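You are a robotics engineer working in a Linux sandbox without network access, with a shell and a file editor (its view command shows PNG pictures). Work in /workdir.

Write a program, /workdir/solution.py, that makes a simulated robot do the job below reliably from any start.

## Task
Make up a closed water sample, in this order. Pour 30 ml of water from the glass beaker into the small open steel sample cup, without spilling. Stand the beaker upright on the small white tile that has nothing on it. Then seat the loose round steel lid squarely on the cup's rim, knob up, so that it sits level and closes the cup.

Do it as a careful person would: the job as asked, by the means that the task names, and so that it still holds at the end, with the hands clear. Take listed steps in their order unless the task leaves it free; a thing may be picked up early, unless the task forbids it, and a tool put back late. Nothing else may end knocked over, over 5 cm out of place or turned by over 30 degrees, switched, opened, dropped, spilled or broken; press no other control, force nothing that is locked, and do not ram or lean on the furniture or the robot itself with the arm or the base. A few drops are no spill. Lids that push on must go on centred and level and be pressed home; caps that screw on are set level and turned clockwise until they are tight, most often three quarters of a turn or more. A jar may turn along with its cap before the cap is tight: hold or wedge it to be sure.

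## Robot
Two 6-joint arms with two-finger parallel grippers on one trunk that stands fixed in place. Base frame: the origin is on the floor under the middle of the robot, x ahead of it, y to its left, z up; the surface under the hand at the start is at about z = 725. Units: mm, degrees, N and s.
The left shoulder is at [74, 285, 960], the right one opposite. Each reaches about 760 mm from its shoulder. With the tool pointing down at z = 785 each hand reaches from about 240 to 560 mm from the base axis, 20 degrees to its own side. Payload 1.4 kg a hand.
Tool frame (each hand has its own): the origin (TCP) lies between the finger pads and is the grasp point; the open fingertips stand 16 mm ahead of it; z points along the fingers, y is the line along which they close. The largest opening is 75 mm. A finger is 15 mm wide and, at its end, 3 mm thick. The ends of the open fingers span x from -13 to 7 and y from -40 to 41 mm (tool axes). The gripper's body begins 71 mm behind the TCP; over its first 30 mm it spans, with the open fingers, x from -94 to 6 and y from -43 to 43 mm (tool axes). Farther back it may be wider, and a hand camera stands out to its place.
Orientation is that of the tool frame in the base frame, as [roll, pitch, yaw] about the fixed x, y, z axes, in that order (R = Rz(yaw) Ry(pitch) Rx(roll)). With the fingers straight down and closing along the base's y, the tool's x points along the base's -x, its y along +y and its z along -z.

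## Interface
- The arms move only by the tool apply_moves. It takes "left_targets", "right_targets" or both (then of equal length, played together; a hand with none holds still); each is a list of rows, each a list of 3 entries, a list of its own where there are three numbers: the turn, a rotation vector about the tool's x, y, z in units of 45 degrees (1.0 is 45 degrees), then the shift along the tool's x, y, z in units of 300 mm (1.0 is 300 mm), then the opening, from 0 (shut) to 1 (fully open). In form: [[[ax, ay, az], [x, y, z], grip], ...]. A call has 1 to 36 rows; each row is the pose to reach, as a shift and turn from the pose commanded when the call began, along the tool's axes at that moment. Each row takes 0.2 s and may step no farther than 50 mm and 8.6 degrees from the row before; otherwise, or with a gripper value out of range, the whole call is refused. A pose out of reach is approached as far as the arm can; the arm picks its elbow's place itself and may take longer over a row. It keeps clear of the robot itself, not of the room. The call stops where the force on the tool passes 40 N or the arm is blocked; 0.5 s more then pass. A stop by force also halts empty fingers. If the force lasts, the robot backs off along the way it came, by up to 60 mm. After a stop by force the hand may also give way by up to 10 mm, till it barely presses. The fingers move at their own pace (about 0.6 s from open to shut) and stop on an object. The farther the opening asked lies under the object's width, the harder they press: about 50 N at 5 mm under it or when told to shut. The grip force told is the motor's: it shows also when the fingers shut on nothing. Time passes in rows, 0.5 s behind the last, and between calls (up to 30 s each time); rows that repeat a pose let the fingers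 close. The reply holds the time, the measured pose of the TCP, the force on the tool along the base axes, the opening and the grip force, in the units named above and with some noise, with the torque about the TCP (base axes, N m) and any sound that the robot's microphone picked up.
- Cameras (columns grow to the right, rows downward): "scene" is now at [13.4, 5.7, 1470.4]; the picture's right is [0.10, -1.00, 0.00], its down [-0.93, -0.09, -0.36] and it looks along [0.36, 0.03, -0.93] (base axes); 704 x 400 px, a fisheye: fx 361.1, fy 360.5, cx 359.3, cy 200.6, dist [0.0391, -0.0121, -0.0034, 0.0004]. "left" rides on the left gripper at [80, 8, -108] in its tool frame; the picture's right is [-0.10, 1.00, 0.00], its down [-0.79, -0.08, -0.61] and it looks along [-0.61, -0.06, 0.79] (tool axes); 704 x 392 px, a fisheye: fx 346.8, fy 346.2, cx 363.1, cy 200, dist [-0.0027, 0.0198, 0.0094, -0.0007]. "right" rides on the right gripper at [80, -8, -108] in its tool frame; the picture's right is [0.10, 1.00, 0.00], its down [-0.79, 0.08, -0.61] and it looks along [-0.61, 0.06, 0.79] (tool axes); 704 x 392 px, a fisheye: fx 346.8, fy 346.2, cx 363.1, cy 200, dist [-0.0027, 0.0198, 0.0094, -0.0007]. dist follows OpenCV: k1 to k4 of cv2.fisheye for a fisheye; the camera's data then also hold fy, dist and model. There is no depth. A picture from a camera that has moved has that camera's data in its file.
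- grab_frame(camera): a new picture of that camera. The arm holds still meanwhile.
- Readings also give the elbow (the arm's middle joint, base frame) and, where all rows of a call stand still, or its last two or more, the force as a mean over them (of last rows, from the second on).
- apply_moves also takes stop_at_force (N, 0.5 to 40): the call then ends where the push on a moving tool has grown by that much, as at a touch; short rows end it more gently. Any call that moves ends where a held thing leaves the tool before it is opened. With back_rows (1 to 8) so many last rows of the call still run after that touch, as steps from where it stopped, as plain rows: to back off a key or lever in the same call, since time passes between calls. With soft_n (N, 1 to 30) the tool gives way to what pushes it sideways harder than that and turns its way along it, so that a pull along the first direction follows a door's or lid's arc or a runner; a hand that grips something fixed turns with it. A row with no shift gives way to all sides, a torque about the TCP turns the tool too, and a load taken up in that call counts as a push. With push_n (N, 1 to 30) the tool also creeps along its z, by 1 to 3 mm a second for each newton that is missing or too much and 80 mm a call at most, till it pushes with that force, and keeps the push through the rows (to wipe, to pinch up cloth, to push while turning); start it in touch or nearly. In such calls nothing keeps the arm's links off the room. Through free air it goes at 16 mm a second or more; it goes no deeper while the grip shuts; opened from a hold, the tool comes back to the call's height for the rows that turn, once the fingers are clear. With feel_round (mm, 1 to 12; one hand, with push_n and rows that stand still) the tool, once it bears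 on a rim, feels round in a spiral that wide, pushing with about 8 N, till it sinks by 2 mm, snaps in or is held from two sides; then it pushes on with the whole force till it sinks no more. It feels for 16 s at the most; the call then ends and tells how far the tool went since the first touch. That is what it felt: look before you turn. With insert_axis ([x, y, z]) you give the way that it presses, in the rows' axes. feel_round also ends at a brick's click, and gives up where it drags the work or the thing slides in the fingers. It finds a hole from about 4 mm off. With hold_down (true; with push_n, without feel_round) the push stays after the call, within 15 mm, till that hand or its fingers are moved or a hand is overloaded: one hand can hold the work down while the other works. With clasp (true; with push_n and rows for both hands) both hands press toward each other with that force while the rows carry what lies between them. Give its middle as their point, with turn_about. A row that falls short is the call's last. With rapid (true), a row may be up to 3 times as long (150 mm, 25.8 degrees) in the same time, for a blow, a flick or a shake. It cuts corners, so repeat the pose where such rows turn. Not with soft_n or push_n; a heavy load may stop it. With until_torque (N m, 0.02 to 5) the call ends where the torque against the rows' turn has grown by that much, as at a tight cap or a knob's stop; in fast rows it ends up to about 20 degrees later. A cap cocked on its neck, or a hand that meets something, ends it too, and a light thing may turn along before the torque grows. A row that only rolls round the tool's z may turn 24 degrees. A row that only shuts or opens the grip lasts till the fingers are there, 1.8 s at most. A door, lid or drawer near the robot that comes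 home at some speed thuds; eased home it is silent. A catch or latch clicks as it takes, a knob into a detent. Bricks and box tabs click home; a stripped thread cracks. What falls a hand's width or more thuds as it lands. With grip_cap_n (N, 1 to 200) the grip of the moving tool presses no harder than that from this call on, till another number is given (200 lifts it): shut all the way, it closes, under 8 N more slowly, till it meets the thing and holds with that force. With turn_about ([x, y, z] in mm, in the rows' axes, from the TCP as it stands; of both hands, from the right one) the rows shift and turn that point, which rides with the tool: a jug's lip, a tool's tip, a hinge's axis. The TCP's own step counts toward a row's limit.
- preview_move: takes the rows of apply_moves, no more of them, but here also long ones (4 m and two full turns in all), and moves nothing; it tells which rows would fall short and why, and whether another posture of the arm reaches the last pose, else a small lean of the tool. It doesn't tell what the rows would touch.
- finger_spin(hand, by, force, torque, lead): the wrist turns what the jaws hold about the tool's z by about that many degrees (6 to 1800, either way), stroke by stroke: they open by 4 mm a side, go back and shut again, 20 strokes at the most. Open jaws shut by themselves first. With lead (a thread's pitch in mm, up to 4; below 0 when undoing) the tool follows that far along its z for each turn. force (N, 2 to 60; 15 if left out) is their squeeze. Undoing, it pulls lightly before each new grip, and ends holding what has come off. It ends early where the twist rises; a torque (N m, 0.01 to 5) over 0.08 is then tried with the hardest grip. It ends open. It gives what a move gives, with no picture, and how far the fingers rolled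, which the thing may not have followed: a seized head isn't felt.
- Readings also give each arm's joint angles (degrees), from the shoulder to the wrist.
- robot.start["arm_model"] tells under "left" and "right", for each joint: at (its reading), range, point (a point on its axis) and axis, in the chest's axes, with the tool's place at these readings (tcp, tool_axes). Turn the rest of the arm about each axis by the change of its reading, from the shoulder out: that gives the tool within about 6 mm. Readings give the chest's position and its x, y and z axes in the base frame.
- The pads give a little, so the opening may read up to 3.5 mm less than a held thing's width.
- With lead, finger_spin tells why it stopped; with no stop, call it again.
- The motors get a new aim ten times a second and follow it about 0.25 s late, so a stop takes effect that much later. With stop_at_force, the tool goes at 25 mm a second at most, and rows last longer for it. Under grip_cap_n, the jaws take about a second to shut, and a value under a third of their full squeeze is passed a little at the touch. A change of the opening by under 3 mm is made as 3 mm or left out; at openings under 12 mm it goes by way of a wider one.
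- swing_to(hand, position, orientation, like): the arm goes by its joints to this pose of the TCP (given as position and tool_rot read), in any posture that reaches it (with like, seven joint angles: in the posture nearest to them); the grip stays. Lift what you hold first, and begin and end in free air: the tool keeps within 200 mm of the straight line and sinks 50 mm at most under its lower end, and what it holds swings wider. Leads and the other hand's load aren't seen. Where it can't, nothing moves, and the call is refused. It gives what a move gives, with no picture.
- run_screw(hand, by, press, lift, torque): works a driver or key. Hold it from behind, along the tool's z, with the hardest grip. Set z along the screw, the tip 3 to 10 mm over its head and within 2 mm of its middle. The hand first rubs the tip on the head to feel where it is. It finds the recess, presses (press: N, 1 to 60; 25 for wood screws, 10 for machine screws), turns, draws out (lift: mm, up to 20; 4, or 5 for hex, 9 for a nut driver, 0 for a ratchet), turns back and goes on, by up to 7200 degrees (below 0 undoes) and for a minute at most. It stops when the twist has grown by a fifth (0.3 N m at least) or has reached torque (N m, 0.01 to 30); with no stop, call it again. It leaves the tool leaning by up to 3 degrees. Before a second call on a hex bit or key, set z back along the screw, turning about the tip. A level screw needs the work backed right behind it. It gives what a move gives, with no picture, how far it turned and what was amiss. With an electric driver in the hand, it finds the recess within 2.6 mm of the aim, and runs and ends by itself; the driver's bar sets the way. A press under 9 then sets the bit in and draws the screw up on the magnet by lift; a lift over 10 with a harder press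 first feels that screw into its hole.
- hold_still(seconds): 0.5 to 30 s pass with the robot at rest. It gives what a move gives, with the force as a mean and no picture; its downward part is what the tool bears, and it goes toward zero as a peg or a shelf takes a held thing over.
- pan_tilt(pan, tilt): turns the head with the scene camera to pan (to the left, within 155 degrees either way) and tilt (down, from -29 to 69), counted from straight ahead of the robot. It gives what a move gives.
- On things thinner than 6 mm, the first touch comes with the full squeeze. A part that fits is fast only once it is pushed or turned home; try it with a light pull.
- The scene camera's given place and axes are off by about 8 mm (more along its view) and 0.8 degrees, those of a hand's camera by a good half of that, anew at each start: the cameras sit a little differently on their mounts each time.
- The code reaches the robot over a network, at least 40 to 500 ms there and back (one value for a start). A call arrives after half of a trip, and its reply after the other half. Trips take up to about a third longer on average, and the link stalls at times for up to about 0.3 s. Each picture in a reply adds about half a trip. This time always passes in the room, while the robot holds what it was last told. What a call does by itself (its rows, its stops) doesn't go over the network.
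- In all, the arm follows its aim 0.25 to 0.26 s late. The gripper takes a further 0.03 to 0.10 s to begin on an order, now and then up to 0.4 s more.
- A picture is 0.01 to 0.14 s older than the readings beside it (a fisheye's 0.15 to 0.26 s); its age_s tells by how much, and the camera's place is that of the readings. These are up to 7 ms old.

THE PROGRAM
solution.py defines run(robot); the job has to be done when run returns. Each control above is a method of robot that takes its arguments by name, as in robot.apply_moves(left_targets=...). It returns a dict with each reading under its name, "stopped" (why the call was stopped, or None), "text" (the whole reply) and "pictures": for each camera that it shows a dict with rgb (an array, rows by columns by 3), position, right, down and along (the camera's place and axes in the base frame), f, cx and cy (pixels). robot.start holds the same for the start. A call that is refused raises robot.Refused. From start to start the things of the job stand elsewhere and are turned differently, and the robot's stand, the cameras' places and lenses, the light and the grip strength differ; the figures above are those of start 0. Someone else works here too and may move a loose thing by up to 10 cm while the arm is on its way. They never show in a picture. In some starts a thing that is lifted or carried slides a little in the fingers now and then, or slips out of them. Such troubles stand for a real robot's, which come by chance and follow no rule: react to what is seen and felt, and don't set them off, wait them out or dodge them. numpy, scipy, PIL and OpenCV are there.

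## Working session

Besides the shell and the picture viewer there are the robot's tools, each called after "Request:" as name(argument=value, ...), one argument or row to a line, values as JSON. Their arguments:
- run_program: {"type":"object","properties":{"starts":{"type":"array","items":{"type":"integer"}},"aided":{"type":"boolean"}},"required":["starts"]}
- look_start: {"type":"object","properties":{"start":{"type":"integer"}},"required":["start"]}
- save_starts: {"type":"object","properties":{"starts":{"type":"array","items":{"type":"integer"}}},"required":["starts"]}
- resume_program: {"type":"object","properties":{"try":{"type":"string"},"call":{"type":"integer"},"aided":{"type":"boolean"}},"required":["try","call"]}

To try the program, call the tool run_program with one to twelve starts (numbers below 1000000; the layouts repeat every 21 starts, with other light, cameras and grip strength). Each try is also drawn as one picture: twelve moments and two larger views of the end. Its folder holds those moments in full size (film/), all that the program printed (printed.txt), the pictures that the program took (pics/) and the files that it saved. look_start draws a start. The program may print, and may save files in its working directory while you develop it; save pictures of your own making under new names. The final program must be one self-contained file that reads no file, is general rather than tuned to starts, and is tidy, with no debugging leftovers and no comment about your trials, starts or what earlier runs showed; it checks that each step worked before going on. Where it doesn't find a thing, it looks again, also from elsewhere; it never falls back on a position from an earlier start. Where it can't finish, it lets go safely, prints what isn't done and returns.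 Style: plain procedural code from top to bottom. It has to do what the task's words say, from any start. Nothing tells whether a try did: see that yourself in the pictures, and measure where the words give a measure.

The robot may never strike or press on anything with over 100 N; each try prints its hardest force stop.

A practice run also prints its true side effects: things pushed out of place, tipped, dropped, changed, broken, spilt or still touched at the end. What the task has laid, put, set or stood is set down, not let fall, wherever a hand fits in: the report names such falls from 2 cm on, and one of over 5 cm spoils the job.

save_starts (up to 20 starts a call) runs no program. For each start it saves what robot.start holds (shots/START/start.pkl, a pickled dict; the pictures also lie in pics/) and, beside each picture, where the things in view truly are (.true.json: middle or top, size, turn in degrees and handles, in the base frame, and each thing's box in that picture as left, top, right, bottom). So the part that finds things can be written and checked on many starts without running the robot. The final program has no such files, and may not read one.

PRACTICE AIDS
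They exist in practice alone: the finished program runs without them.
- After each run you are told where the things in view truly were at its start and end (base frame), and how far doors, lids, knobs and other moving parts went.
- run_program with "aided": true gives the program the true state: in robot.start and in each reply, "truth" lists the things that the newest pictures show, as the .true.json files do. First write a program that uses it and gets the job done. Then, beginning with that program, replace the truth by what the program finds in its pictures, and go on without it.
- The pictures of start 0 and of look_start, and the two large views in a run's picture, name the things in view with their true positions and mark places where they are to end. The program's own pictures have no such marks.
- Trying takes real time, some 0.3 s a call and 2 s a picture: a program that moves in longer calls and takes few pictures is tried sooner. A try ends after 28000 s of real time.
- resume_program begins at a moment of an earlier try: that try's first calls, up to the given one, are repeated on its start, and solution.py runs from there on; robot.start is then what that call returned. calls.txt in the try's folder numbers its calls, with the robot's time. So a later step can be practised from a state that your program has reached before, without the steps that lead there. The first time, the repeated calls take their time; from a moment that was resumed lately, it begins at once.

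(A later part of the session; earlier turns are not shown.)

```bash
cd /workdir && sed -n 800,1200p prog.py
```

```text
    for margin, clear in margins:
        for toward in ways:
            poses = [pour_pose(toward, *stage) for stage in ((0, 25), (40, 25), (55, clear), (73, clear))]
            if reachable("left", steered(poses), margin, margin):
                note('way', toward, 'margin', margin, 'clear', clear, 'side', held_side(ARM['left']['hold']))  #DEV
                return toward, clear
    raise Trouble("the cup is out of reach for pouring")


def steered(poses):
    """The left hand's poses that give the held beaker these true poses, allowing for the arm's error as last seen."""
    shift, twist = STATE["error"]
    return [hand_for(ARM["left"]["hold"], centre + shift, twist @ R) for centre, R in poses]


def steer(poses, **how):
    move("left", *steered(poses), **how)


def sight(view, span, lean=0):
    """Fit the cup or tile and the held beaker in the right camera's picture, and learn the left arm's error.

    Returns the camera, levelled on the cup or tile, and the beaker's pose in that frame.
    """
    cam = look("right")
    view["seen"], _ = follow(cam, view["kind"], view["seen"], view["R"], 4, tilt=0.01)
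    cam = levelled(cam, view["seen"], view["R"], PLACE[view["kind"]])
    shift, twist = STATE["error"]
    read, turned = carried("left")
    for span, lean in ((span, lean), (span + 12, 4)):
        centre, R, quality = track(cam, beaker_shape, read - shift, twist.T @ turned, span, lean, tilt=1 + lean)
        note('  sight', centre, 'tilt %.1f' % np.degrees(np.arccos(R[2, 2])), 'error', read - centre, turn_of(between(R[:, 2], turned[:, 2])), '%.2f' % quality)  #DEV
        if quality > 0.25 and gripping("left"):
            STATE["error"] = read - centre, between(R[:, 2], turned[:, 2])
            return cam, centre, R
    raise Trouble("the beaker isn't where the fingers should hold it")


def aim_spout(view, toward):
    """Tip the beaker to well short of pouring, and learn from there exactly where its spout is."""
    steer([pour_pose(toward, 20, 25), pour_pose(toward, 38, 25)], step=15, tries=1, within=4)
    sight(view, 30, 4)
    votes = 0
    for tilt, clear in ((43, 8), (46, 4), (48, 2)):
        steer([pour_pose(toward, tilt, clear)], step=8, tries=1, within=3)
        votes = votes + spout_votes(*sight(view, clear + 2, 2.5))
    spout, lead = verdict(votes)
    if abs(spout) < 32 and lead > 0.05:
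        centre, R = ARM["left"]["hold"]
        ARM["left"]["hold"] = centre, R @ turn(spout * UP)


def trickle(view, toward, clear, tilt):
    """Tip the beaker little by little, slower as the cup fills, till the sample is about to be full.

    Each step takes out only a part of the spout's offset, since the soft arm overshoots a full correction.
    """
    step = astray = 0
    while astray < 10 and tilt < (84 if STATE["poured"] else 76):
        cam, centre, R = sight(view, 4)
        before, seen = STATE["poured"], water_in_cup(cam, STATE["poured"])
        poured = STATE["poured"] = seen or before + ML_PER_DEGREE * step * (before > 0)
        goal, tipped = pour_pose(toward, tilt, clear)
        offset, twist, gain = centre - goal, turn_of(R @ tipped.T), max(poured - before, 0)
        note('TILT', tilt, 'poured', poured, 'lip off', offset, twist)  #DEV
        if poured + gain > SAMPLE - 1:
            return tilt
        astray = 0 if norm(offset) < 9 and norm(twist) < 3 else astray + 1
        step = 0 if astray else np.clip(0.1 + 0.06 * (SAMPLE - poured) - 0.2 * gain, 0, 1.5)
        tilt += step
        goal, tipped = pour_pose(toward, tilt, clear)
        steer([(goal + 0.6 * offset, turn(0.7 * twist) @ tipped)], step=5)
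    raise Trouble("the spout doesn't stay over the cup" if astray else "the cup doesn't fill")


def pour():
    if not ARM["left"]["hold"]:
        take_beaker()
    set_grip("right", 0)
    for _ in range(3):
        expected, ways = PLACE["cup"], radial("left", PLACE["cup"]) + np.array([-85, -75, -95, -105, -65])
        toward, _ = plan_pour(ways, ((40, 0), (20, 0), (20, 6), (20, 11), (10, 11), (0, 11)))
        steer([pour_pose(toward, 0, 25)], step=15, tries=1, within=5)
        view = watch("cup", PLACE["cup"], toward + np.array([50, 62, 38, 75, 25]), 230)
        if norm(PLACE["cup"] - expected) < 35:
            break
        park("right")
    else:
        raise Trouble("the cup doesn't stay in one place")
    check_hold("left")
    tilt = 48
    try:
        aim_spout(view, toward)
        toward, clear = plan_pour(toward + np.array([0, -12, 12]), ((6, 0), (6, 6), (6, 11), (0, 14)))
        for _ in range(3):
            steer([pour_pose(toward, tilt, clear)], step=5)
            tilt = trickle(view, toward, clear, tilt) - 3
            steer([pour_pose(toward, tilt - 3, clear + 2), pour_pose(toward, tilt - 8, clear + 5)], step=10)
            wait(2)
            STATE["poured"] = water_in_cup(sight(view, 8)[0], STATE["poured"]) or STATE["poured"]
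            note('RESULT', STATE['poured'])  #DEV
            if STATE["poured"] > SAMPLE - 2:
                break
    finally:
        steer([pour_pose(toward, t, 20) for t in (tilt - 12, 20, 0)], step=12)
    water_in_cup(sight(view, 12, 4)[0], STATE["poured"])  #DEV
    if STATE["poured"] < SAMPLE - 3:
        raise Trouble(f"the cup shows only {STATE['poured']:.0f} ml")


# ---------------------------------------------------------------- standing the beaker

def stand_pose(spot, toward, gap):
    """The held beaker's pose that far over a spot, with the fingers toward that azimuth."""
    return spot + (BEAKER_H + gap) * UP, turn((toward + held_side(ARM["left"]["hold"])) * UP)


def plan_stand(sides):
    """Choose a spot as near the tile's middle as the arm reaches with ease, and a side that clears the cup.

    With the tile out of reach the beaker is put back, to be taken anew in a grasp that reaches farther.
    """
    axes = turn(YAW["tile"] * UP)[:, :2]
    near = -np.sign(unit(PLACE["tile"] - SHOULDER["left"]) @ axes)
    for part, margin in ((0.1, 30), (0.3, 25), (0.5, 20), (0.65, 16), (0.8, 12)):
        spot = PLACE["tile"] + axes @ (part * near * (TILE_HALF - BEAKER_R))
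        for side in sides:
            toward = radial("left", spot) + side
            poses = [hand_for(ARM["left"]["hold"], *stand_pose(spot - back * heading(toward), toward, 0))
                     for back in (0, RETREAT)]
            if (clearance(poses, "cup") > margin
                    and reachable("left", steered([stand_pose(spot, toward, gap) for gap in (25, 0)]), 12, margin)):
                note('stand', part, spot, 'side', side, 'clear', clearance(poses, "cup"))  #DEV
                return spot, toward, side
    put_back("left")
    raise Trouble("the tile is out of reach")


def stand_beaker():
    if not ARM["left"]["hold"]:
        retake_beaker()
    park("left")
    check_hold("left")
    set_grip("right", 0)
    ways = radial("right", PLACE["tile"]) + np.array([195, 180, 210])
    view = watch("tile", PLACE["tile"] + 30 * (UP + heading(ways[0])), ways, 330)
    sides = [0, -15, 15, -30, 30, -45, 45]
    for gap, span, lean, within in ((65, 32, 4, 4), (28, 10, 2.5, 2), (9, 6, 2.5, 2)):
        spot, toward, *sides = plan_stand(sides)
        steer([stand_pose(spot, toward, gap)], step=15, tries=2, within=within)
        _, centre, R = sight(view, span, lean)
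        note('   spot off', centre - stand_pose(spot, toward, gap)[0])  #DEV
    for _ in range(3):
        press_down("left", 2.5, push_n=3)
        _, centre, R = sight(view, 6)
        if centre[2] < PLACE["tile"][2] + BEAKER_H + 7:
            break
    else:
        raise Trouble("the beaker doesn't come down on the tile")
    let_go("left", 20 * UP - RETREAT * heading(toward))
    park("left")
    cam = look("right")
    view["seen"], _ = follow(cam, "tile", view["seen"], view["R"], 6, tilt=0.01)
    cam = levelled(cam, view["seen"], view["R"], PLACE["tile"])
    PLACE["beaker"], _ = follow(cam, "beaker", centre, between(R[:, 2], UP) @ R, 12)
    if (np.abs((PLACE["beaker"] - PLACE["tile"]) @ turn(YAW["tile"] * UP))[:2] > TILE_HALF - BEAKER_R).any():
        raise Trouble("the beaker stands over the tile's edge")


# ---------------------------------------------------------------- the lid

def knob_pose(centre, R, toward, pitch, up=0):
    T = between(UP, R[:, 2]) @ pointing(toward, pitch)
    return centre + (KNOB_H + up) * R[:, 2] - T @ [0, 0, 11], T


def aside(toward, pitch):
    """The shift of a steeply held lid that lets the hand's camera see what is under it."""
    return 1.3 * max(0, pitch - 75) * heading(toward - 90)


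def plan_knob(centre, pitch):
    """The azimuth from which fingers with this pitch can come down on a knob there; or None."""
    others = ["beaker"] + ["cup"] * bool(norm((centre - PLACE["cup"])[:2]) > 45)
    for toward in radial("right", centre) + LID_SIDES:
        poses = [knob_pose(c, LEVEL, toward, pitch, up)
                 for c, up in ((centre + aside(toward, pitch), 100), (centre, 40), (centre, -5))]
        if workable("right", poses, centre, others):
            return toward
    return None


def take_lid():
    """Grasp the lid's knob, steering by the right camera, and lift it."""
    set_grip("right", 1)
    centre, R = look_down("right")
    for pitch in LID_PITCHES:
        toward = plan_knob(centre, pitch)
        if toward is not None and plan_knob(PLACE["cup"], pitch) is not None:
            break
    else:
        raise Trouble("the lid is out of reach")
    note('knob', toward, pitch)  #DEV
    for up, span in ((45, 16), (14, 6), (2, 5)):
        move("right", knob_pose(centre, R, toward, pitch, up), step=12, tries=2)
        centre, R = follow(look("right"), "lid", centre, R, span, 2.5, tilt=2)
    move("right", knob_pose(centre, R, toward, pitch), step=10, tries=2)
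    STATE["knob pitch"] = pitch
    pick_up("right", centre, R, BENCH + 115 - centre[2])


def lay_lid():
    """Centre the held lid over the cup, lower it to the rim and let go. Returns the cup's pose as last seen."""
    pitch = STATE["knob pitch"]
    for height in (75, 95, 110):
        expected, toward = PLACE["cup"], plan_knob(PLACE["cup"], pitch)
        if toward is None:
            raise Trouble("the cup is out of reach")
        spin = turn((toward + held_side(ARM["right"]["hold"])) * UP)
        above = expected + height * UP + aside(toward, pitch)
        move("right", hand_for(ARM["right"]["hold"], above, spin), step=20, tries=1, within=4)
        check_hold("right")
        found = find(masked(look("right"), ring(*carried("right"), LID_R)[0]), "cup")
        if found and norm(PLACE["cup"] - expected) < 30:
            break
    else:
        raise lost("cup")
    cup, upright = found[0], between(UP, found[1][:, 2])
    for up in (40, 20):
        goal = hand_for(ARM["right"]["hold"], cup + up * upright[:, 2], upright @ spin)
        move("right", goal, step=10, tries=2, within=1.5)
        cam = look("right")
        lid = follow(cam, "lid", *carried("right"), 6)
        ARM["right"]["hold"] = hold_of(pose("right"), *lid)
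        cup, upright = glimpse(masked(cam, ring(*lid, LID_R)[0]), "cup", cup, upright)
    move("right", hand_for(ARM["right"]["hold"], cup + 8.5 * upright[:, 2], upright @ spin), step=3, tries=2)
    look("right")  #DEV
    let_go("right", 45 * UP)
    return cup, upright


def edge_pose(centre, low, T, ahead, up):
    """The pose in which an open fingertip is that far ahead of touching the lid's edge opposite to its low side."""
    tip, half = FINGERTIP * [1, -np.sign(low @ T[:, 1]), 1], T[:, :2] * FINGERTIP_HALF
    return centre + (ahead - LID_R) * low + up * UP - T @ tip - half @ unit(low @ half), T


def nudge_lid(centre, R, low, travel):
    """Slide a lid that is caught on the rim toward its low side, so that it drops into the mouth."""
    for T in (pointing(radial("right", centre) + side, pitch) for pitch in LID_PITCHES for side in LID_SIDES):
        poses = [edge_pose(centre, low, T, *stage) for stage in ((-5, 55), (-5, 0), (travel, 0))]
        if workable("right", poses, centre, ["beaker"]):
            break
    else:
        raise Trouble("the lid's edge is out of reach")
    note('nudge', low, travel, Rotation.from_matrix(T).as_euler('xyz', degrees=True))  #DEV
    viewpoint = pose("right")
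    move("right", poses[0], step=12, tries=1, within=3)
    centre, R = follow(look("right"), "lid", centre, R, 12, 2.5, tilt=2)
    move("right", edge_pose(centre, low, T, -5, 24), step=10, tries=2, within=1.5)
    centre, R = glimpse(look("right"), "lid", centre, R)
    move("right", edge_pose(centre, low, T, -5, 0), step=6, tries=1, within=1.5)
    look("right")  #DEV
    move("right", edge_pose(centre, low, T, travel, 0), step=2)
    look("right")  #DEV
    move("right", edge_pose(centre, low, T, -5, 0), step=4)
    move("right", poses[0], viewpoint, step=10, tries=1)


def close_cup():
    if not ARM["right"]["hold"]:
        take_lid()
    if STATE["knob pitch"] > BLIND_PITCH:
        lay_lid()
        take_lid()
    cup, upright = lay_lid()
    for extra in (3, 4, 5, None):
        centre, R = follow(look("right"), "lid", cup, upright, 12, 4)
        lean = turn_of(between(upright[:, 2], R[:, 2]))
        off, low = norm(((centre - cup) @ upright)[:2]), unit(np.cross(lean, upright[:, 2]))
        note('SEAT lean', norm(lean), 'off', (centre - cup) @ upright, 'low', low)  #DEV
        if off > 7:
            raise Trouble(f"the lid lies {off:.0f} mm off the cup's middle")
        if norm(lean) < 2:
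            return
        if extra:
            nudge_lid(centre, R, low, max((cup - centre) @ low, 1) + extra)
    raise Trouble(f"the lid leans by {norm(lean):.0f} degrees")


# ---------------------------------------------------------------- the job

def regroup():
    """Clear the hands away, with what they still hold, and look over the bench for the things that are lost."""
    for hand in ("right", "left"):
        if ARM[hand]["grip"] == 0 and not gripping(hand):
            let_go(hand, 0)
        park(hand)
        if not ARM[hand]["hold"]:
            calibrate(hand)
    survey()


def attempt(step):
    """Try a step of the job a few times, regrouping after each trouble. Tells whether it worked."""
    for retry in range(5):
        try:
            if retry or LOST:
                regroup()
            step()
            return True
        except (Trouble, STATE["robot"].Refused) as trouble:
            print(f"{step.__name__}: {trouble}")
            note('TROUBLE', trouble)  #DEV
    return False


def run(robot):
    STATE.update(robot=robot, reply=robot.start, poured=0, error=(0, LEVEL))
    PLACE.clear()
    LOST.update(SHAPE)
    for hand in PARK:
        ARM[hand] = {"grip": 1, "hold": None, "mount": np.zeros(3), "mount quality": 0}
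    steps = [(pour, "pour the sample"), (stand_beaker, "stand the beaker on the tile"),
             (close_cup, "seat the lid on the cup")]
    while steps and attempt(steps[0][0]):
        steps.pop(0)
    for hand in ("right", "left"):
        try:
            if ARM[hand]["hold"] and gripping(hand):
                put_back(hand)
            park(hand)
        except (Trouble, robot.Refused) as trouble:
            print(f"clearing the {hand} hand: {trouble}")
    if steps:
        print("Not done: " + "; ".join(words for _, words in steps))
    else:
        print(f"Done: {STATE['poured']:.0f} ml in the closed cup, the beaker on the tile.")
```

```bash
cd /workdir && cp prog.py prog_032.py && cp wrap.py solution.py && python3 -c "import prog"
```

```text
(no output)
```

Request:
run_program(
  starts=[36,27,33,38,23,24,26,29,30,32,37],
  aided=true,
)

```text
start 36: the program ran to its end; ended at 419 s after 281 calls; force stops 0; side effects: none; picture: runs/032_start36/film.png
truly, at the start (base frame, mm): lab beaker middle [343.0, 171.0, 772.0], turned 158.0 degrees; steel sample cup middle [241.0, -90.0, 746.0], turned 66.0 degrees; small white tile middle [463.0, -61.0, 728.0], turned -90.0 degrees; flat cup lid middle [206.0, -237.0, 737.0], turned 76.0 degrees; sixth sample cup rim top [241.0, -90.0, 766.0], turned -49.0 degrees; watch glass middle [490.0, -310.0, 730.0], turned -90.0 degrees; test tube middle [465.0, -462.0, 804.0], turned 161.0 degrees; test tube middle [466.0, -493.0, 804.0], turned 161.0 degrees; test tube middle [500.0, -491.0, 804.0], turned 147.0 degrees; lab balance tare button middle [666.0, -240.0, 786.0], slid to -0.0 (shut 0.0, open 2.0); test tube middle [468.0, -523.0, 804.0], turned 161.0 degrees;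 test tube middle [506.0, -551.0, 804.0], turned 111.0 degrees; test tube rack middle [490.0, -540.0, 762.0], turned -87.0 degrees; test tube middle [475.0, -583.0, 804.0], turned 110.0 degrees
truly, at the end (base frame, mm): lab beaker middle [466.0, -59.0, 778.0], turned 90.0 degrees; steel sample cup middle [240.0, -89.0, 746.0], turned 67.0 degrees; small white tile middle [463.0, -61.0, 728.0], turned -90.0 degrees; flat cup lid middle [240.0, -89.0, 776.0], turned 73.0 degrees; sixth sample cup rim top [240.0, -89.0, 766.0], turned -48.0 degrees; test tube middle [465.0, -462.0, 804.0], turned 161.0 degrees; test tube middle [466.0, -493.0, 804.0], turned 161.0 degrees; test tube middle [468.0, -523.0, 804.0], turned 161.0 degrees; test tube middle [500.0, -491.0, 804.0], turned 147.0 degrees; test tube middle [475.0, -583.0, 804.0], turned 110.0 degrees; test tube middle [506.0, -551.0, 804.0], turned 111.0 degrees; test tube rack middle [490.0, -540.0, 762.0], turned -87.0 degrees; test tube middle [507.0, -611.0, 804.0], turned 147.0 degrees; watch glass middle [490.0, -310.0, 730.0], turned -90.0 degrees; napkin pack middle [569.0, 373.0, 776.0], turned -81.0 degrees
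truly, parts that move: lab balance tare button slides from 0 (shut) to 2 (open) mm: -0 at the start, -0 to -0 on the way, -0 at the end; hot plate dial turns from 0 (shut) to 270 (open) degrees: 0 at the start, 0 to 0 on the way, 0 at the end; lab balance side door slides from 0 (shut) to 108 (open) mm: 0 at the start, 0 to 0 on the way, 0 at the end
Done: 29 ml in the closed cup, the beaker on the tile.
real 1294 s

start 27: the program ran to its end; ended at 357 s after 321 calls; force stops 0; side effects: none; picture: runs/032_start27/film.png
truly, at the start (base frame, mm): lab beaker middle [427.0, 213.0, 772.0], turned 130.0 degrees; steel sample cup middle [416.0, 17.0, 746.0], turned -43.0 degrees; small white tile middle [554.0, -133.0, 728.0], turned -87.0 degrees; flat cup lid middle [338.0, -290.0, 737.0], turned -159.0 degrees; sixth sample cup rim top [416.0, 17.0, 766.0], turned -158.0 degrees; watch glass middle [540.0, -310.0, 730.0], turned -90.0 degrees; test tube middle [515.0, -463.0, 804.0], turned 161.0 degrees; test tube middle [516.0, -493.0, 804.0], turned 161.0 degrees; test tube middle [550.0, -491.0, 804.0], turned 147.0 degrees; test tube middle [518.0, -523.0, 804.0], turned 161.0 degrees; top drawer middle [451.0, -375.0, 616.0], slid to 0.0 (shut 0.0, open 455.0); napkin pack middle [619.0, 373.0, 776.0], turned -81.0 degrees; lab balance tare button middle [716.0, -240.0, 786.0], slid to -0.0 (shut 0.0, open 2.0); test tube middle [556.0, -551.0, 804.0], turned 111.0 degrees; test tube rack middle [540.0, -540.0, 762.0], turned -87.0 degrees; test tube middle [525.0, -583.0, 804.0], turned 110.0 degrees
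truly, at the end (base frame, mm): lab beaker middle [550.0, -126.0, 778.0], turned 97.0 degrees; steel sample cup middle [414.0, -1.0, 746.0], turned -43.0 degrees; small white tile middle [554.0, -133.0, 728.0], turned -87.0 degrees; flat cup lid middle [414.0, -2.0, 776.0], turned -164.0 degrees; sixth sample cup rim top [414.0, -1.0, 766.0], turned -158.0 degrees; test tube middle [515.0, -463.0, 804.0], turned 161.0 degrees; test tube middle [516.0, -493.0, 804.0], turned 161.0 degrees; test tube middle [518.0, -523.0, 804.0], turned 161.0 degrees; test tube middle [550.0, -491.0, 804.0], turned 147.0 degrees; test tube middle [525.0, -583.0, 804.0], turned 110.0 degrees; test tube middle [556.0, -551.0, 804.0], turned 111.0 degrees; test tube rack middle [540.0, -540.0, 762.0], turned -87.0 degrees; test tube middle [557.0, -611.0, 804.0], turned 147.0 degrees; watch glass middle [540.0, -310.0, 730.0], turned -90.0 degrees; napkin pack middle [619.0, 373.0, 776.0], turned -81.0 degrees
truly, parts that move: top drawer slides from 0 (shut) to 455 (open) mm: 0 at the start, 0 to 0 on the way, 0 at the end; lab balance tare button slides from 0 (shut) to 2 (open) mm: -0 at the start, -0 to -0 on the way, -0 at the end; hot plate dial turns from 0 (shut) to 270 (open) degrees: 0 at the start, 0 to 0 on the way, 0 at the end; lab balance side door slides from 0 (shut) to 108 (open) mm: 0 at the start, 0 to 0 on the way, 0 at the end; centrifuge speed knob turns from 0 (shut) to 270 (open) degrees: 0 at the start, 0 to 0 on the way, 0 at the end; second drawer slides from 0 (shut) to 455 (open) mm: 0 at the start, 0 to 0 on the way, 0 at the end; third drawer slides from 0 (shut) to 455 (open) mm: 0 at the start, 0 to 0 on the way, 0 at the end
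close_cup: the lid isn't where it was
close_cup: the lid lies 13 mm off the cup's middle
Done: 29 ml in the closed cup, the beaker on the tile.
real 1217 s

start 33: the program ran to its end; ended at 162 s after 359 calls; force stops 0; side effects: none; picture: runs/032_start33/film.png
truly, at the start (base frame, mm): lab beaker middle [650.0, 163.0, 772.0], turned 151.0 degrees; steel sample cup middle [387.0, 9.0, 746.0], turned 91.0 degrees; small white tile middle [672.0, -80.0, 728.0], turned -103.0 degrees; flat cup lid middle [420.0, -239.0, 737.0], turned -17.0 degrees; sixth sample cup rim top [387.0, 9.0, 766.0], turned -24.0 degrees
truly, at the end (base frame, mm): lab beaker middle [650.0, 163.0, 772.0], turned 151.0 degrees; steel sample cup middle [387.0, 9.0, 746.0], turned 91.0 degrees; small white tile middle [672.0, -80.0, 728.0], turned -103.0 degrees; flat cup lid middle [420.0, -239.0, 737.0], turned -17.0 degrees; sixth sample cup rim top [387.0, 9.0, 766.0], turned -24.0 degrees
truly, parts that move: hot plate dial turns from 0 (shut) to 270 (open) degrees: 0 at the start, 0 to 0 on the way, 0 at the end; lab balance tare button slides from 0 (shut) to 2 (open) mm: -0 at the start, -0 to -0 on the way, -0 at the end
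pour: the hand's camera doesn't show the beaker
pour: the hand's camera doesn't show the beaker
pour: the hand's camera doesn't show the beaker
pour: the hand's camera doesn't show the beaker
pour: the hand's camera doesn't show the beaker
Not done: pour the sample; stand the beaker on the tile; seat the lid on the cup
real 405 s

start 38: the program ran to its end; ended at 257 s after 210 calls; force stops 0; side effects: none; picture: runs/032_start38/film.png
truly, at the start (base frame, mm): lab beaker middle [438.0, 251.0, 772.0], turned 153.0 degrees; steel sample cup middle [352.0, 78.0, 746.0], turned -31.0 degrees; small white tile middle [638.0, -41.0, 728.0], turned 83.0 degrees; flat cup lid middle [528.0, -245.0, 737.0], turned 156.0 degrees; sixth sample cup rim top [352.0, 78.0, 766.0], turned -146.0 degrees; watch glass middle [640.0, -210.0, 730.0], turned -90.0 degrees; test tube middle [615.0, -362.0, 804.0], turned 161.0 degrees; test tube middle [616.0, -393.0, 804.0], turned 161.0 degrees
truly, at the end (base frame, mm): lab beaker middle [644.0, -41.0, 778.0], turned 99.0 degrees; steel sample cup middle [349.0, 77.0, 746.0], turned -31.0 degrees; small white tile middle [638.0, -41.0, 728.0], turned 83.0 degrees; flat cup lid middle [349.0, 77.0, 776.0], turned -154.0 degrees; sixth sample cup rim top [349.0, 77.0, 766.0], turned -146.0 degrees; test tube middle [616.0, -393.0, 804.0], turned 161.0 degrees; test tube middle [618.0, -423.0, 804.0], turned 161.0 degrees; test tube middle [615.0, -362.0, 804.0], turned 161.0 degrees; test tube middle [625.0, -483.0, 804.0], turned 110.0 degrees; test tube middle [650.0, -391.0, 804.0], turned 147.0 degrees; test tube middle [656.0, -451.0, 804.0], turned 111.0 degrees
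truly, parts that move: top drawer slides from 0 (shut) to 455 (open) mm: 0 at the start, 0 to 0 on the way, 0 at the end; lab balance tare button slides from 0 (shut) to 2 (open) mm: -0 at the start, -0 to -0 on the way, -0 at the end; second drawer slides from 0 (shut) to 455 (open) mm: 0 at the start, 0 to 0 on the way, 0 at the end; centrifuge speed knob turns from 0 (shut) to 270 (open) degrees: 0 at the start, 0 to 0 on the way, 0 at the end
Done: 31 ml in the closed cup, the beaker on the tile.
real 1009 s

start 23: the program ran to its end; ended at 204 s after 204 calls; force stops 0; side effects: none; picture: runs/032_start23/film.png
truly, at the start (base frame, mm): lab beaker middle [364.0, 91.0, 772.0], turned 56.0 degrees; steel sample cup middle [416.0, -163.0, 746.0], turned -116.0 degrees; small white tile middle [580.0, -168.0, 728.0], turned -96.0 degrees; flat cup lid middle [315.0, -360.0, 737.0], turned 108.0 degrees; sixth sample cup rim top [416.0, -163.0, 766.0], turned 129.0 degrees; watch glass middle [590.0, -360.0, 730.0], turned -90.0 degrees; test tube middle [565.0, -513.0, 804.0], turned 161.0 degrees; test tube middle [566.0, -543.0, 804.0], turned 161.0 degrees; test tube middle [568.0, -573.0, 804.0], turned 161.0 degrees; test tube middle [600.0, -541.0, 804.0], turned 147.0 degrees; top drawer middle [501.0, -425.0, 616.0], slid to 0.0 (shut 0.0, open 455.0)
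truly, at the end (base frame, mm): lab beaker middle [578.0, -138.0, 778.0], turned 93.0 degrees; steel sample cup middle [416.0, -163.0, 746.0], turned -116.0 degrees; small white tile middle [580.0, -168.0, 728.0], turned -96.0 degrees; flat cup lid middle [416.0, -164.0, 776.0], turned 169.0 degrees; sixth sample cup rim top [416.0, -163.0, 766.0], turned 129.0 degrees; test tube middle [565.0, -513.0, 804.0], turned 161.0 degrees; test tube middle [566.0, -543.0, 804.0], turned 161.0 degrees; test tube middle [568.0, -573.0, 804.0], turned 161.0 degrees; test tube middle [600.0, -541.0, 804.0], turned 147.0 degrees; test tube middle [575.0, -633.0, 804.0], turned 110.0 degrees; watch glass middle [590.0, -360.0, 730.0], turned -90.0 degrees; test tube middle [606.0, -601.0, 804.0], turned 111.0 degrees; test tube rack middle [590.0, -590.0, 762.0], turned -87.0 degrees
truly, parts that move: top drawer slides from 0 (shut) to 455 (open) mm: 0 at the start, 0 to 0 on the way, 0 at the end; lab balance tare button slides from 0 (shut) to 2 (open) mm: -0 at the start, -0 to -0 on the way, -0 at the end; lab balance side door slides from 0 (shut) to 108 (open) mm: 0 at the start, 0 to 0 on the way, 0 at the end; second drawer slides from 0 (shut) to 455 (open) mm: 0 at the start, 0 to 0 on the way, 0 at the end
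Done: 29 ml in the closed cup, the beaker on the tile.
real 866 s

start 24: the program ran to its end; ended at 307 s after 247 calls; force stops 0; side effects: none; picture: runs/032_start24/film.png
truly, at the start (base frame, mm): lab beaker middle [397.0, 41.0, 772.0], turned 139.0 degrees; steel sample cup middle [332.0, -82.0, 746.0], turned 178.0 degrees; small white tile middle [530.0, -112.0, 728.0], turned 175.0 degrees; flat cup lid middle [451.0, -265.0, 737.0], turned 60.0 degrees; sixth sample cup rim top [332.0, -82.0, 766.0], turned 63.0 degrees; watch glass middle [590.0, -360.0, 730.0], turned -90.0 degrees; test tube middle [565.0, -513.0, 804.0], turned 161.0 degrees; test tube middle [566.0, -543.0, 804.0], turned 161.0 degrees; napkin pack middle [669.0, 323.0, 776.0], turned -81.0 degrees; top drawer middle [501.0, -425.0, 616.0], slid to 0.0 (shut 0.0, open 455.0); test tube middle [600.0, -541.0, 804.0], turned 147.0 degrees
truly, at the end (base frame, mm): lab beaker middle [531.0, -112.0, 778.0], turned 84.0 degrees; steel sample cup middle [332.0, -82.0, 746.0], turned 178.0 degrees; small white tile middle [530.0, -112.0, 728.0], turned 175.0 degrees; flat cup lid middle [332.0, -82.0, 776.0], turned 96.0 degrees; sixth sample cup rim top [332.0, -82.0, 766.0], turned 63.0 degrees; test tube middle [565.0, -513.0, 804.0], turned 161.0 degrees; test tube middle [566.0, -543.0, 804.0], turned 161.0 degrees; test tube middle [568.0, -573.0, 804.0], turned 161.0 degrees; test tube middle [600.0, -541.0, 804.0], turned 147.0 degrees; test tube middle [575.0, -633.0, 804.0], turned 110.0 degrees; watch glass middle [590.0, -360.0, 730.0], turned -90.0 degrees; test tube middle [606.0, -601.0, 804.0], turned 111.0 degrees; test tube rack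 middle [590.0, -590.0, 762.0], turned -87.0 degrees
truly, parts that move: top drawer slides from 0 (shut) to 455 (open) mm: 0 at the start, 0 to 0 on the way, 0 at the end; lab balance tare button slides from 0 (shut) to 2 (open) mm: -0 at the start, -0 to -0 on the way, -0 at the end; second drawer slides from 0 (shut) to 455 (open) mm: 0 at the start, 0 to 0 on the way, 0 at the end; hot plate dial turns from 0 (shut) to 270 (open) degrees: 0 at the start, 0 to 0 on the way, 0 at the end
Done: 32 ml in the closed cup, the beaker on the tile.
real 1152 s

start 26: the program ran to its end; ended at 284 s after 225 calls; force stops 0; side effects: none; picture: runs/032_start26/film.png
truly, at the start (base frame, mm): lab beaker middle [280.0, 260.0, 772.0], turned -47.0 degrees; steel sample cup middle [330.0, -5.0, 746.0], turned 115.0 degrees; small white tile middle [556.0, -19.0, 728.0], turned -89.0 degrees; flat cup lid middle [447.0, -208.0, 737.0], turned 21.0 degrees; sixth sample cup rim top [330.0, -5.0, 766.0], turned 0.0 degrees; watch glass middle [540.0, -260.0, 730.0], turned -90.0 degrees; test tube middle [515.0, -412.0, 804.0], turned 161.0 degrees; test tube middle [516.0, -443.0, 804.0], turned 161.0 degrees; test tube middle [550.0, -441.0, 804.0], turned 147.0 degrees; test tube middle [518.0, -473.0, 804.0], turned 161.0 degrees
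truly, at the end (base frame, mm): lab beaker middle [561.0, -21.0, 778.0], turned 96.0 degrees; steel sample cup middle [327.0, -7.0, 746.0], turned 114.0 degrees; small white tile middle [556.0, -19.0, 728.0], turned -89.0 degrees; flat cup lid middle [326.0, -8.0, 776.0], turned 53.0 degrees; sixth sample cup rim top [327.0, -7.0, 766.0], turned -1.0 degrees; test tube middle [515.0, -412.0, 804.0], turned 161.0 degrees; test tube middle [516.0, -443.0, 804.0], turned 161.0 degrees; test tube middle [518.0, -473.0, 804.0], turned 161.0 degrees; test tube middle [525.0, -533.0, 804.0], turned 110.0 degrees; test tube middle [550.0, -441.0, 804.0], turned 147.0 degrees; test tube middle [556.0, -501.0, 804.0], turned 111.0 degrees; test tube rack middle [540.0, -490.0, 762.0], turned -87.0 degrees; test tube middle [557.0, -561.0, 804.0], turned 147.0 degrees; watch glass middle [540.0, -260.0, 730.0], turned -90.0 degrees; napkin pack middle [619.0, 423.0, 776.0], turned -80.0 degrees
truly, parts that move: second drawer slides from 0 (shut) to 455 (open) mm: 0 at the start, 0 to 0 on the way, 0 at the end; lab balance side door slides from 0 (shut) to 108 (open) mm: 0 at the start, 0 to 0 on the way, 0 at the end; lab balance tare button slides from 0 (shut) to 2 (open) mm: -0 at the start, -0 to -0 on the way, -0 at the end; hot plate dial turns from 0 (shut) to 270 (open) degrees: 0 at the start, 0 to 0 on the way, 0 at the end; centrifuge speed knob turns from 0 (shut) to 270 (open) degrees: 0 at the start, 0 to 0 on the way, 0 at the end
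Done: 31 ml in the closed cup, the beaker on the tile.
real 1067 s

start 29: the program ran to its end; ended at 271 s after 228 calls; force stops 0; side effects: none; picture: runs/032_start29/film.png
truly, at the start (base frame, mm): lab beaker middle [518.0, 42.0, 772.0], turned 95.0 degrees; steel sample cup middle [398.0, -140.0, 746.0], turned -47.0 degrees; small white tile middle [592.0, -178.0, 728.0], turned -78.0 degrees; flat cup lid middle [450.0, -380.0, 737.0], turned 47.0 degrees; sixth sample cup rim top [398.0, -140.0, 766.0], turned -162.0 degrees; watch glass middle [590.0, -360.0, 730.0], turned -90.0 degrees; test tube middle [565.0, -512.0, 804.0], turned 161.0 degrees; test tube middle [566.0, -543.0, 804.0], turned 161.0 degrees; napkin pack middle [669.0, 323.0, 776.0], turned -80.0 degrees; test tube middle [568.0, -573.0, 804.0], turned 161.0 degrees; top drawer middle [501.0, -425.0, 616.0], slid to 0.0 (shut 0.0, open 455.0); test tube middle [600.0, -541.0, 804.0], turned 147.0 degrees
truly, at the end (base frame, mm): lab beaker middle [584.0, -163.0, 778.0], turned 87.0 degrees; steel sample cup middle [398.0, -140.0, 746.0], turned -47.0 degrees; small white tile middle [592.0, -178.0, 728.0], turned -78.0 degrees; flat cup lid middle [397.0, -141.0, 776.0], turned 92.0 degrees; sixth sample cup rim top [398.0, -140.0, 766.0], turned -162.0 degrees; test tube middle [565.0, -512.0, 804.0], turned 161.0 degrees; test tube middle [566.0, -543.0, 804.0], turned 161.0 degrees; test tube middle [568.0, -573.0, 804.0], turned 161.0 degrees; test tube middle [600.0, -541.0, 804.0], turned 147.0 degrees; test tube middle [575.0, -633.0, 804.0], turned 110.0 degrees; watch glass middle [590.0, -360.0, 730.0], turned -90.0 degrees; test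 tube middle [606.0, -601.0, 804.0], turned 111.0 degrees; test tube rack middle [590.0, -590.0, 762.0], turned -87.0 degrees
truly, parts that move: top drawer slides from 0 (shut) to 455 (open) mm: 0 at the start, 0 to 0 on the way, 0 at the end; hot plate dial turns from 0 (shut) to 270 (open) degrees: 0 at the start, 0 to 0 on the way, 0 at the end; lab balance tare button slides from 0 (shut) to 2 (open) mm: -0 at the start, -0 to -0 on the way, -0 at the end; lab balance side door slides from 0 (shut) to 108 (open) mm: 0 at the start, 0 to 0 on the way, 0 at the end; second drawer slides from 0 (shut) to 455 (open) mm: 0 at the start, 0 to 0 on the way, 0 at the end; centrifuge speed knob turns from 0 (shut) to 270 (open) degrees: 0 at the start, 0 to 0 on the way, 0 at the end
Done: 30 ml in the closed cup, the beaker on the tile.
real 1040 s

start 30: the program ran to its end; ended at 395 s after 310 calls; force stops 0; side effects: none; picture: runs/032_start30/film.png
truly, at the start (base frame, mm): lab beaker middle [369.0, 9.0, 772.0], turned -116.0 degrees; steel sample cup middle [484.0, -182.0, 746.0], turned 123.0 degrees; small white tile middle [613.0, -140.0, 728.0], turned -90.0 degrees; flat cup lid middle [470.0, -282.0, 737.0], turned 0.0 degrees; sixth sample cup rim top [484.0, -182.0, 766.0], turned 8.0 degrees; watch glass middle [590.0, -360.0, 730.0], turned -90.0 degrees; test tube middle [565.0, -513.0, 804.0], turned 161.0 degrees; test tube middle [566.0, -543.0, 804.0], turned 161.0 degrees; top drawer middle [501.0, -425.0, 616.0], slid to 0.0 (shut 0.0, open 455.0); test tube middle [600.0, -541.0, 804.0], turned 147.0 degrees; test tube middle [568.0, -573.0, 804.0], turned 161.0 degrees
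truly, at the end (base frame, mm): lab beaker middle [616.0, -124.0, 778.0], turned 89.0 degrees; steel sample cup middle [485.0, -182.0, 746.0], turned 123.0 degrees; small white tile middle [613.0, -140.0, 728.0], turned -90.0 degrees; flat cup lid middle [486.0, -182.0, 776.0], turned -8.0 degrees; sixth sample cup rim top [485.0, -182.0, 766.0], turned 8.0 degrees; test tube middle [565.0, -513.0, 804.0], turned 161.0 degrees; test tube middle [566.0, -543.0, 804.0], turned 161.0 degrees; test tube middle [568.0, -573.0, 804.0], turned 161.0 degrees; test tube middle [600.0, -541.0, 804.0], turned 147.0 degrees; test tube middle [575.0, -633.0, 804.0], turned 110.0 degrees; watch glass middle [590.0, -360.0, 730.0], turned -90.0 degrees; test tube middle [606.0, -601.0, 804.0], turned 111.0 degrees; test tube rack middle [590.0, -590.0, 762.0], turned -87.0 degrees
truly, parts that move: top drawer slides from 0 (shut) to 455 (open) mm: 0 at the start, 0 to 0 on the way, 0 at the end; lab balance tare button slides from 0 (shut) to 2 (open) mm: -0 at the start, -0 to -0 on the way, -0 at the end; lab balance side door slides from 0 (shut) to 108 (open) mm: 0 at the start, 0 to 0 on the way, 0 at the end; second drawer slides from 0 (shut) to 455 (open) mm: 0 at the start, 0 to 0 on the way, 0 at the end
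close_cup: the lid isn't where it was
Done: 29 ml in the closed cup, the beaker on the tile.
real 1311 s

start 32: the program ran to its end; ended at 305 s after 250 calls; force stops 0; side effects: none; picture: runs/032_start32/film.png
truly, at the start (base frame, mm): lab beaker middle [321.0, 247.0, 772.0], turned -107.0 degrees; steel sample cup middle [370.0, 67.0, 746.0], turned -135.0 degrees; small white tile middle [548.0, 22.0, 728.0], turned -83.0 degrees; flat cup lid middle [413.0, -234.0, 737.0], turned -168.0 degrees; sixth sample cup rim top [370.0, 67.0, 766.0], turned 110.0 degrees; watch glass middle [540.0, -260.0, 730.0], turned -90.0 degrees
truly, at the end (base frame, mm): lab beaker middle [549.0, 27.0, 778.0], turned 77.0 degrees; steel sample cup middle [370.0, 67.0, 746.0], turned -135.0 degrees; small white tile middle [548.0, 22.0, 728.0], turned -83.0 degrees; flat cup lid middle [370.0, 67.0, 776.0], turned -128.0 degrees; sixth sample cup rim top [370.0, 67.0, 766.0], turned 110.0 degrees; test tube middle [515.0, -413.0, 804.0], turned 161.0 degrees; test tube middle [516.0, -443.0, 804.0], turned 161.0 degrees; test tube middle [518.0, -473.0, 804.0], turned 161.0 degrees; test tube middle [525.0, -533.0, 804.0], turned 110.0 degrees; test tube middle [550.0, -441.0, 804.0], turned 147.0 degrees; test tube middle [556.0, -501.0, 804.0], turned 111.0 degrees; test tube rack middle [540.0, -490.0, 762.0], turned -87.0 degrees; test tube middle [557.0, -561.0, 804.0], turned 147.0 degrees; watch glass middle [540.0, -260.0, 730.0], turned -90.0 degrees; napkin pack middle [619.0, 423.0, 776.0], turned -81.0 degrees
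truly, parts that move: hot plate dial turns from 0 (shut) to 270 (open) degrees: 0 at the start, 0 to 0 on the way, 0 at the end; lab balance tare button slides from 0 (shut) to 2 (open) mm: -0 at the start, -0 to -0 on the way, -0 at the end; lab balance side door slides from 0 (shut) to 108 (open) mm: 0 at the start, 0 to 0 on the way, 0 at the end; centrifuge speed knob turns from 0 (shut) to 270 (open) degrees: 0 at the start, 0 to 0 on the way, 0 at the end
Done: 28 ml in the closed cup, the beaker on the tile.
real 1135 s

start 37: the program ran to its end; ended at 284 s after 235 calls; force stops 0; side effects: none; picture: runs/032_start37/film.png
truly, at the start (base frame, mm): lab beaker middle [532.0, 177.0, 772.0], turned -104.0 degrees; steel sample cup middle [292.0, 107.0, 746.0], turned -9.0 degrees; small white tile middle [563.0, 10.0, 728.0], turned -90.0 degrees; flat cup lid middle [431.0, -153.0, 737.0], turned -141.0 degrees; sixth sample cup rim top [292.0, 107.0, 766.0], turned -124.0 degrees; watch glass middle [540.0, -210.0, 730.0], turned -90.0 degrees; test tube middle [515.0, -362.0, 804.0], turned 161.0 degrees; napkin pack middle [619.0, 473.0, 776.0], turned -80.0 degrees; test tube middle [516.0, -393.0, 804.0], turned 161.0 degrees
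truly, at the end (base frame, mm): lab beaker middle [572.0, 9.0, 778.0], turned 98.0 degrees; steel sample cup middle [292.0, 107.0, 746.0], turned -9.0 degrees; small white tile middle [563.0, 10.0, 728.0], turned -90.0 degrees; flat cup lid middle [292.0, 107.0, 776.0], turned -100.0 degrees; sixth sample cup rim top [292.0, 107.0, 766.0], turned -124.0 degrees; test tube middle [518.0, -423.0, 804.0], turned 161.0 degrees; test tube middle [516.0, -393.0, 804.0], turned 161.0 degrees; test tube middle [515.0, -362.0, 804.0], turned 161.0 degrees; test tube middle [525.0, -483.0, 804.0], turned 110.0 degrees; test tube middle [550.0, -391.0, 804.0], turned 147.0 degrees; test tube middle [556.0, -451.0, 804.0], turned 111.0 degrees; test tube middle [557.0, -511.0, 804.0], turned 147.0 degrees; test tube rack middle [540.0, -440.0, 762.0], turned -87.0 degrees
truly, parts that move: lab balance tare button slides from 0 (shut) to 2 (open) mm: -0 at the start, -0 to -0 on the way, -0 at the end; hot plate dial turns from 0 (shut) to 270 (open) degrees: 0 at the start, 0 to 0 on the way, 0 at the end; lab balance side door slides from 0 (shut) to 108 (open) mm: 0 at the start, 0 to 0 on the way, 0 at the end; centrifuge speed knob turns from 0 (shut) to 270 (open) degrees: 0 at the start, 0 to 0 on the way, 0 at the end
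Done: 30 ml in the closed cup, the beaker on the tile.
real 1037 s
```

```bash
cd /workdir && head -50 runs/032_start33/notes.txt | cut -c1-200; echo ......; grep -n -A200 '^knob' runs/032_start27/notes.txt | grep -v '   move' | cut -c1-190 | head -90
```

```text
   move right [ 250. -430. 1000.] err [ 4.3 -0.7  0.9] [ 0.4 -0.4  0.4] F [-3.0, 1.7, -2.7] w 74.9
#0 call 2 t=3.0 right calibrate | beaker=[650,163,772]/0/151 cup=[387,9,746]/0/91 tile=[672,-80,728]/0/-103 lid=[420,-239,737]/0/-17
mount right [-0.1 -4.  -3.7] 0.90
   move left [ 250.  430. 1000.] err [-1.3 -3.2  0.6] [-0.3  0.2 -0.1] F [3.8, 3.9, 2.1] w 74.9
#1 call 4 t=4.3 left calibrate | 
mount left [ 1.1  4.1 -4.4] 0.58
#2 call 6 t=5.8 scene survey | 
survey cup [382.5   0.  766. ] 0.84
survey beaker [645. 155. 820.] 0.73
survey lid [ 412.5 -255.   728.5] 0.98
survey tile [670. -92. 731.] 1.92
   move left [590.3 160.3 887.9] err [ 6.4  2.6 -3.7] [ 0.2 -0.7  0.2] F [1.7, 0.0, 1.1] w 74.9
#3 call 19 t=14.6 left calibrate | 
mount left [-0.4  0.2  0. ] 0.60
#4 call 20 t=14.6 left look_down | 
find beaker [794.5 216.3 795.9] [ 0.7 -0.6  0. ] 0.25
   move left [590.3 160.3 887.9] err [1.5 1.5 1.1] [ 0.2 -0.3 -0. ] F [-6.8, 1.8, 0.0] w 74.9
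#5 call 33 t=18.4 left calibrate | 
mount left [-0.2  0.   0.2] 0.62
#6 call 34 t=18.4 left look_down | 
find beaker [706.6 174.2 811.8] [-4.3  1.1  0. ] 0.26
   move left [595.  132.3 887.9] err [-4.9 -0.9 -2.7] [0.1 0.8 0. ] F [0.8, 1.0, 1.1] w 74.9
#7 call 53 t=24.0 left look_down | 
find beaker [724.4 132.6 809.6] [-0.4 -0.7  0. ] 0.31
   move left [600.3 187.  887.9] err [0.8 2.6 2.1] [-0.4  0.1 -0.4] F [-8.3, 0.3, -0.9] w 74.9
#8 call 72 t=30.3 left look_down | 
find beaker [757.8 209.6 792.4] [1.5 5.9 0. ] 0.27
TROUBLE the hand's camera doesn't show the beaker
   move right [ 250. -430. 1000.] err [-1.   0.3  0. ] [-0.3  0.2 -0.1] F [-1.1, 1.6, -1.8] w 74.9
#9 call 74 t=31.9 right calibrate | 
mount right [-0.3  0.4  0.2] 0.88
   move left [ 250.  430. 1000.] err [-3.7 -1.5  1.7] [0.9 1.2 0.4] F [0.4, -1.5, -3.4] w 74.9
#10 call 77 t=37.4 left calibrate | 
mount left [0.5 0.1 1.4] 0.56
#11 call 79 t=38.9 scene survey | 
survey beaker [645. 155. 820.] 0.73
   move left [590.3 160.3 887.9] err [ 2.4 -5.7 -5. ] [-0.6  0.1 -0. ] F [4.7, -1.7, 1.0] w 74.9
#12 call 92 t=46.1 left look_down | 
find beaker [770.2 220.  807. ] [ 3.6 -0.8  0. ] 0.28
   move left [590.3 160.3 887.9] err [ 0.3 -1.9  1.2] [-0.2 -0.4  0.1] F [-8.8, 3.2, 0.3] w 74.9
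#13 call 105 t=49.8 left look_down | 
find beaker [719.8 176.  805.4] [-6.2  0.8  0. ] 0.30
   move left [595.  132.3 887.9] err [-2.5  2.5 -2.5] [0.6 0.5 0.3] F [4.6, -0.8, 1.8] w 74.9
#14 call 124 t=55.0 left look_down | 
find beaker [715.2 129.3 813.5] [-0.8  0.   0. ] 0.30
   move left [600.3 187.  887.9] err [ 2.2  2.4 -1. ] [-0.4  0.1 -0.9] F [-12.0, -0.5, -1.3] w 74.9
#15 call 143 t=61.2 left look_down | 
find beaker [649.   46.7 834.8] [1.1 1.5 0. ] 0.27
TROUBLE the hand's camera doesn't show the beaker
   move right [ 250. -430. 1000.] err [-1.7  0.1 -0.2] [-0.2  0.3 -0.2] F [0.7, -0.6, 1.0] w 74.9
......
247:knob 1.7 62
249-#50 call 153 t=175.3 right take_lid | lid=[274,-292,737]/0/-160
250-  follow lid [ 350.2 -279.   721.6] [-3.9 -3.1  0. ] 0.09
251-TROUBLE the lid isn't where it was
253-#51 call 156 t=180.4 right calibrate | 
254-mount right [ 0.2 -0.5  0.5] 0.66
256-#52 call 158 t=181.6 left calibrate | 
257-mount left [-0.3 -0.6  0.1] 0.63
259-#53 call 163 t=187.6 right look_down | 
260-find lid [ 279.1 -293.6  729.3] [-2.1 -2.8  0. ] 0.87
262-#54 call 167 t=192.6 right look_down | 
263-find lid [ 280.2 -291.8  732.6] [-1.2 -3.3  0. ] 0.88
264:knob 27.1 82
266-#55 call 183 t=201.5 right take_lid | 
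267-  follow lid [ 276.4 -294.6  729.7] [-1.1 -2.4  0. ] 0.90
269-#56 call 186 t=204.2 right take_lid | 
270-  follow lid [ 274.5 -293.7  729.3] [-1.4 -2.8  0. ] 0.87
272-#57 call 190 t=206.9 right take_lid | 
273-  follow lid [ 273.9 -292.3  729.6] [-1.4 -2.5  0. ] 0.88
274-SHORT row 1 (row 1: the arm would meet the robot's body; short by 4.0 mm and 0.0 degrees)
275-SHORT row 1 (row 1: the arm would meet the robot's body; short by 5.0 mm and 0.0 degrees)
276-SHORT row 1 (row 1: the arm would meet the robot's body; short by 4.0 mm and 0.0 degrees)
279-#58 call 197 t=215.2 right check_hold | lid=[273,-294,849]/0/-160
280-  follow lid [ 274.8 -294.1  840.6] [-1.3 -2.6  0. ] 0.72
281-hold [ 2.   0.3 29.6] [-0.1 -1.3 -0. ] [ 0.1 -0.2 -0. ] 10.2
283-#59 call 203 t=221.2 right check_hold | lid=[425,9,847]/4/-171
284-  follow lid [423.5  21.7 842.2] [-0.2  0.7  0. ] 0.77
285-hold [ 2.2  0.1 29.2] [ 0.3 -0.1 -0.4] [-0.1  0.8  0. ] 10.2
286-#60 call 204 t=221.2 right lay_lid | 
287-find cup [418.7  30.9 772.7] [-1.8 -4.   0. ] 0.66
289-#61 call 208 t=226.7 right lay_lid | lid=[416,18,816]/4/-171
290-  follow lid [415.2  31.5 813.2] [-1.8 -4.2  0. ] 0.75
291-  glimpse cup [-1.   0.6 -0.4] 0.50
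293-#62 call 212 t=229.9 right lay_lid | lid=[415,19,794]/4/-171
294-  follow lid [415.7  30.6 790.4] [-2.  -3.7  0. ] 0.74
295-  glimpse cup [ 1.6 -2.2 -5. ] 0.40
297-#63 call 216 t=233.4 right lay_lid | lid=[419,20,779]/3/-170
298-#64 call 219 t=237.4 right close_cup | lid=[418,19,778]/4/-171
299-  follow lid [421.3  32.2 776.8] [ 3.  -6.5  0. ] 0.82
300-SEAT lean 5.3 off [2.7 2.6 9.4] low [-0.5 -0.9 -0. ]
301-nudge [-0.5 -0.9 -0. ] 6.6 [-180.    28.  -137.4]
303-#65 call 223 t=242.1 right nudge_lid | 
304-  follow lid [421.4  33.  774.9] [ 4.4 -6.7  0. ] 0.86
306-#66 call 227 t=246.1 right nudge_lid | 
307-  glimpse lid [-1.5 -0.  -0.5] 0.80
309-#67 call 230 t=248.7 right nudge_lid | 
311-#68 call 232 t=250.7 right nudge_lid | cup=[414,14,746]/0/-42 lid=[414,13,776]/0/-169
314-#69 call 236 t=258.2 right close_cup | cup=[414,13,746]/0/-42 lid=[413,13,776]/0/-169
315-  follow lid [413.6  26.6 770.9] [ 1.8 -3.1  0. ] 0.83
316-SEAT lean 3.6 off [-5.4 -2.7  3.8] low [ 0.2 -1.   0. ]
317-nudge [ 0.2 -1.   0. ] 5 [-180.    28.  -137.3]
319-#70 call 240 t=263.1 right nudge_lid | 
320-  follow lid [415.2  26.7 773.9] [ 2.1 -3.3  0. ] 0.89
322-#71 call 244 t=266.7 right nudge_lid | 
323-  glimpse lid [-1.5 -0.5 -0.6] 0.88
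325-#72 call 247 t=269.3 right nudge_lid | 
327-#73 call 249 t=271.4 right nudge_lid | cup=[415,10,746]/0/-42 lid=[415,9,776]/0/-168
330-#74 call 253 t=278.9 right close_cup | cup=[415,10,746]/0/-41 lid=[415,9,776]/0/-167
331-  follow lid [416.5  22.8 771.7] [ 1.8 -3.4  0. ] 0.88
332-SEAT lean 3.5 off [-2.4 -6.5  4.3] low [ 0.2 -1.   0. ]
333-nudge [ 0.2 -1.   0. ] 6 [ 180.    28.  -137.8]
335-#75 call 257 t=283.8 right nudge_lid | 
336-  follow lid [416.9  22.9 773.6] [ 2.2 -3.2  0. ] 0.89
338-#76 call 261 t=287.5 right nudge_lid | 
339-  glimpse lid [-1.7 -0.8 -0.9] 0.85
341-#77 call 264 t=289.9 right nudge_lid | 
343-#78 call 266 t=291.9 right nudge_lid | cup=[417,5,746]/0/-43 lid=[417,4,776]/0/-170
346-#79 call 270 t=299.3 right close_cup | cup=[417,4,746]/0/-43 lid=[417,4,776]/0/-169
347-  follow lid [417.2  16.9 770.8] [ 1.  -3.2  0. ] 0.85
348-SEAT lean 2.8 off [ -1.8 -12.4   3.3] low [ 0.3 -1.   0. ]
349-TROUBLE the lid lies 13 mm off the cup's middle
351-#80 call 273 t=306.0 right calibrate | 
352-mount right [0.4 0.2 0.4] 0.65
354-#81 call 275 t=307.1 left calibrate | 
355-mount left [-0.2 -0.2  0.4] 0.65
357-#82 call 280 t=315.0 right look_down | 
358-find lid [421.1  17.8 774.4] [ 2.2 -3.1  0. ] 0.91
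359:knob 41.4 62
361-#83 call 286 t=319.7 right take_lid | 
362-  follow lid [420.3  16.5 777. ] [ 2.  -3.1  0. ] 0.87
364-#84 call 290 t=323.4 right take_lid | 
365-  follow lid [417.8  16.2 775.2] [ 1.9 -2.8  0. ] 0.79
367-#85 call 294 t=326.3 right take_lid | 
368-  follow lid [416.8  16.9 774.9] [ 2. -3.  0.] 0.69
371-#86 call 301 t=333.7 right check_hold | cup=[414,-1,746]/0/-43 lid=[419,4,840]/0/-168
372-  follow lid [418.1  16.7 840. ] [ 2.4 -3.4  0. ] 0.61
373-hold [ 7.7 -0.1 24.8] [-1.7 -0.8  0.4] [ 0.8 -0.6  0. ] 10.1
375-#87 call 305 t=336.4 right check_hold | lid=[421,18,843]/5/-166
376-  follow lid [418.9  31.4 841.8] [-1.   0.8  0. ] 0.63
377-hold [ 7.5 -0.1 25.2] [-0.2  0.1  0.4] [-1.   0.9  0. ] 9.9
```

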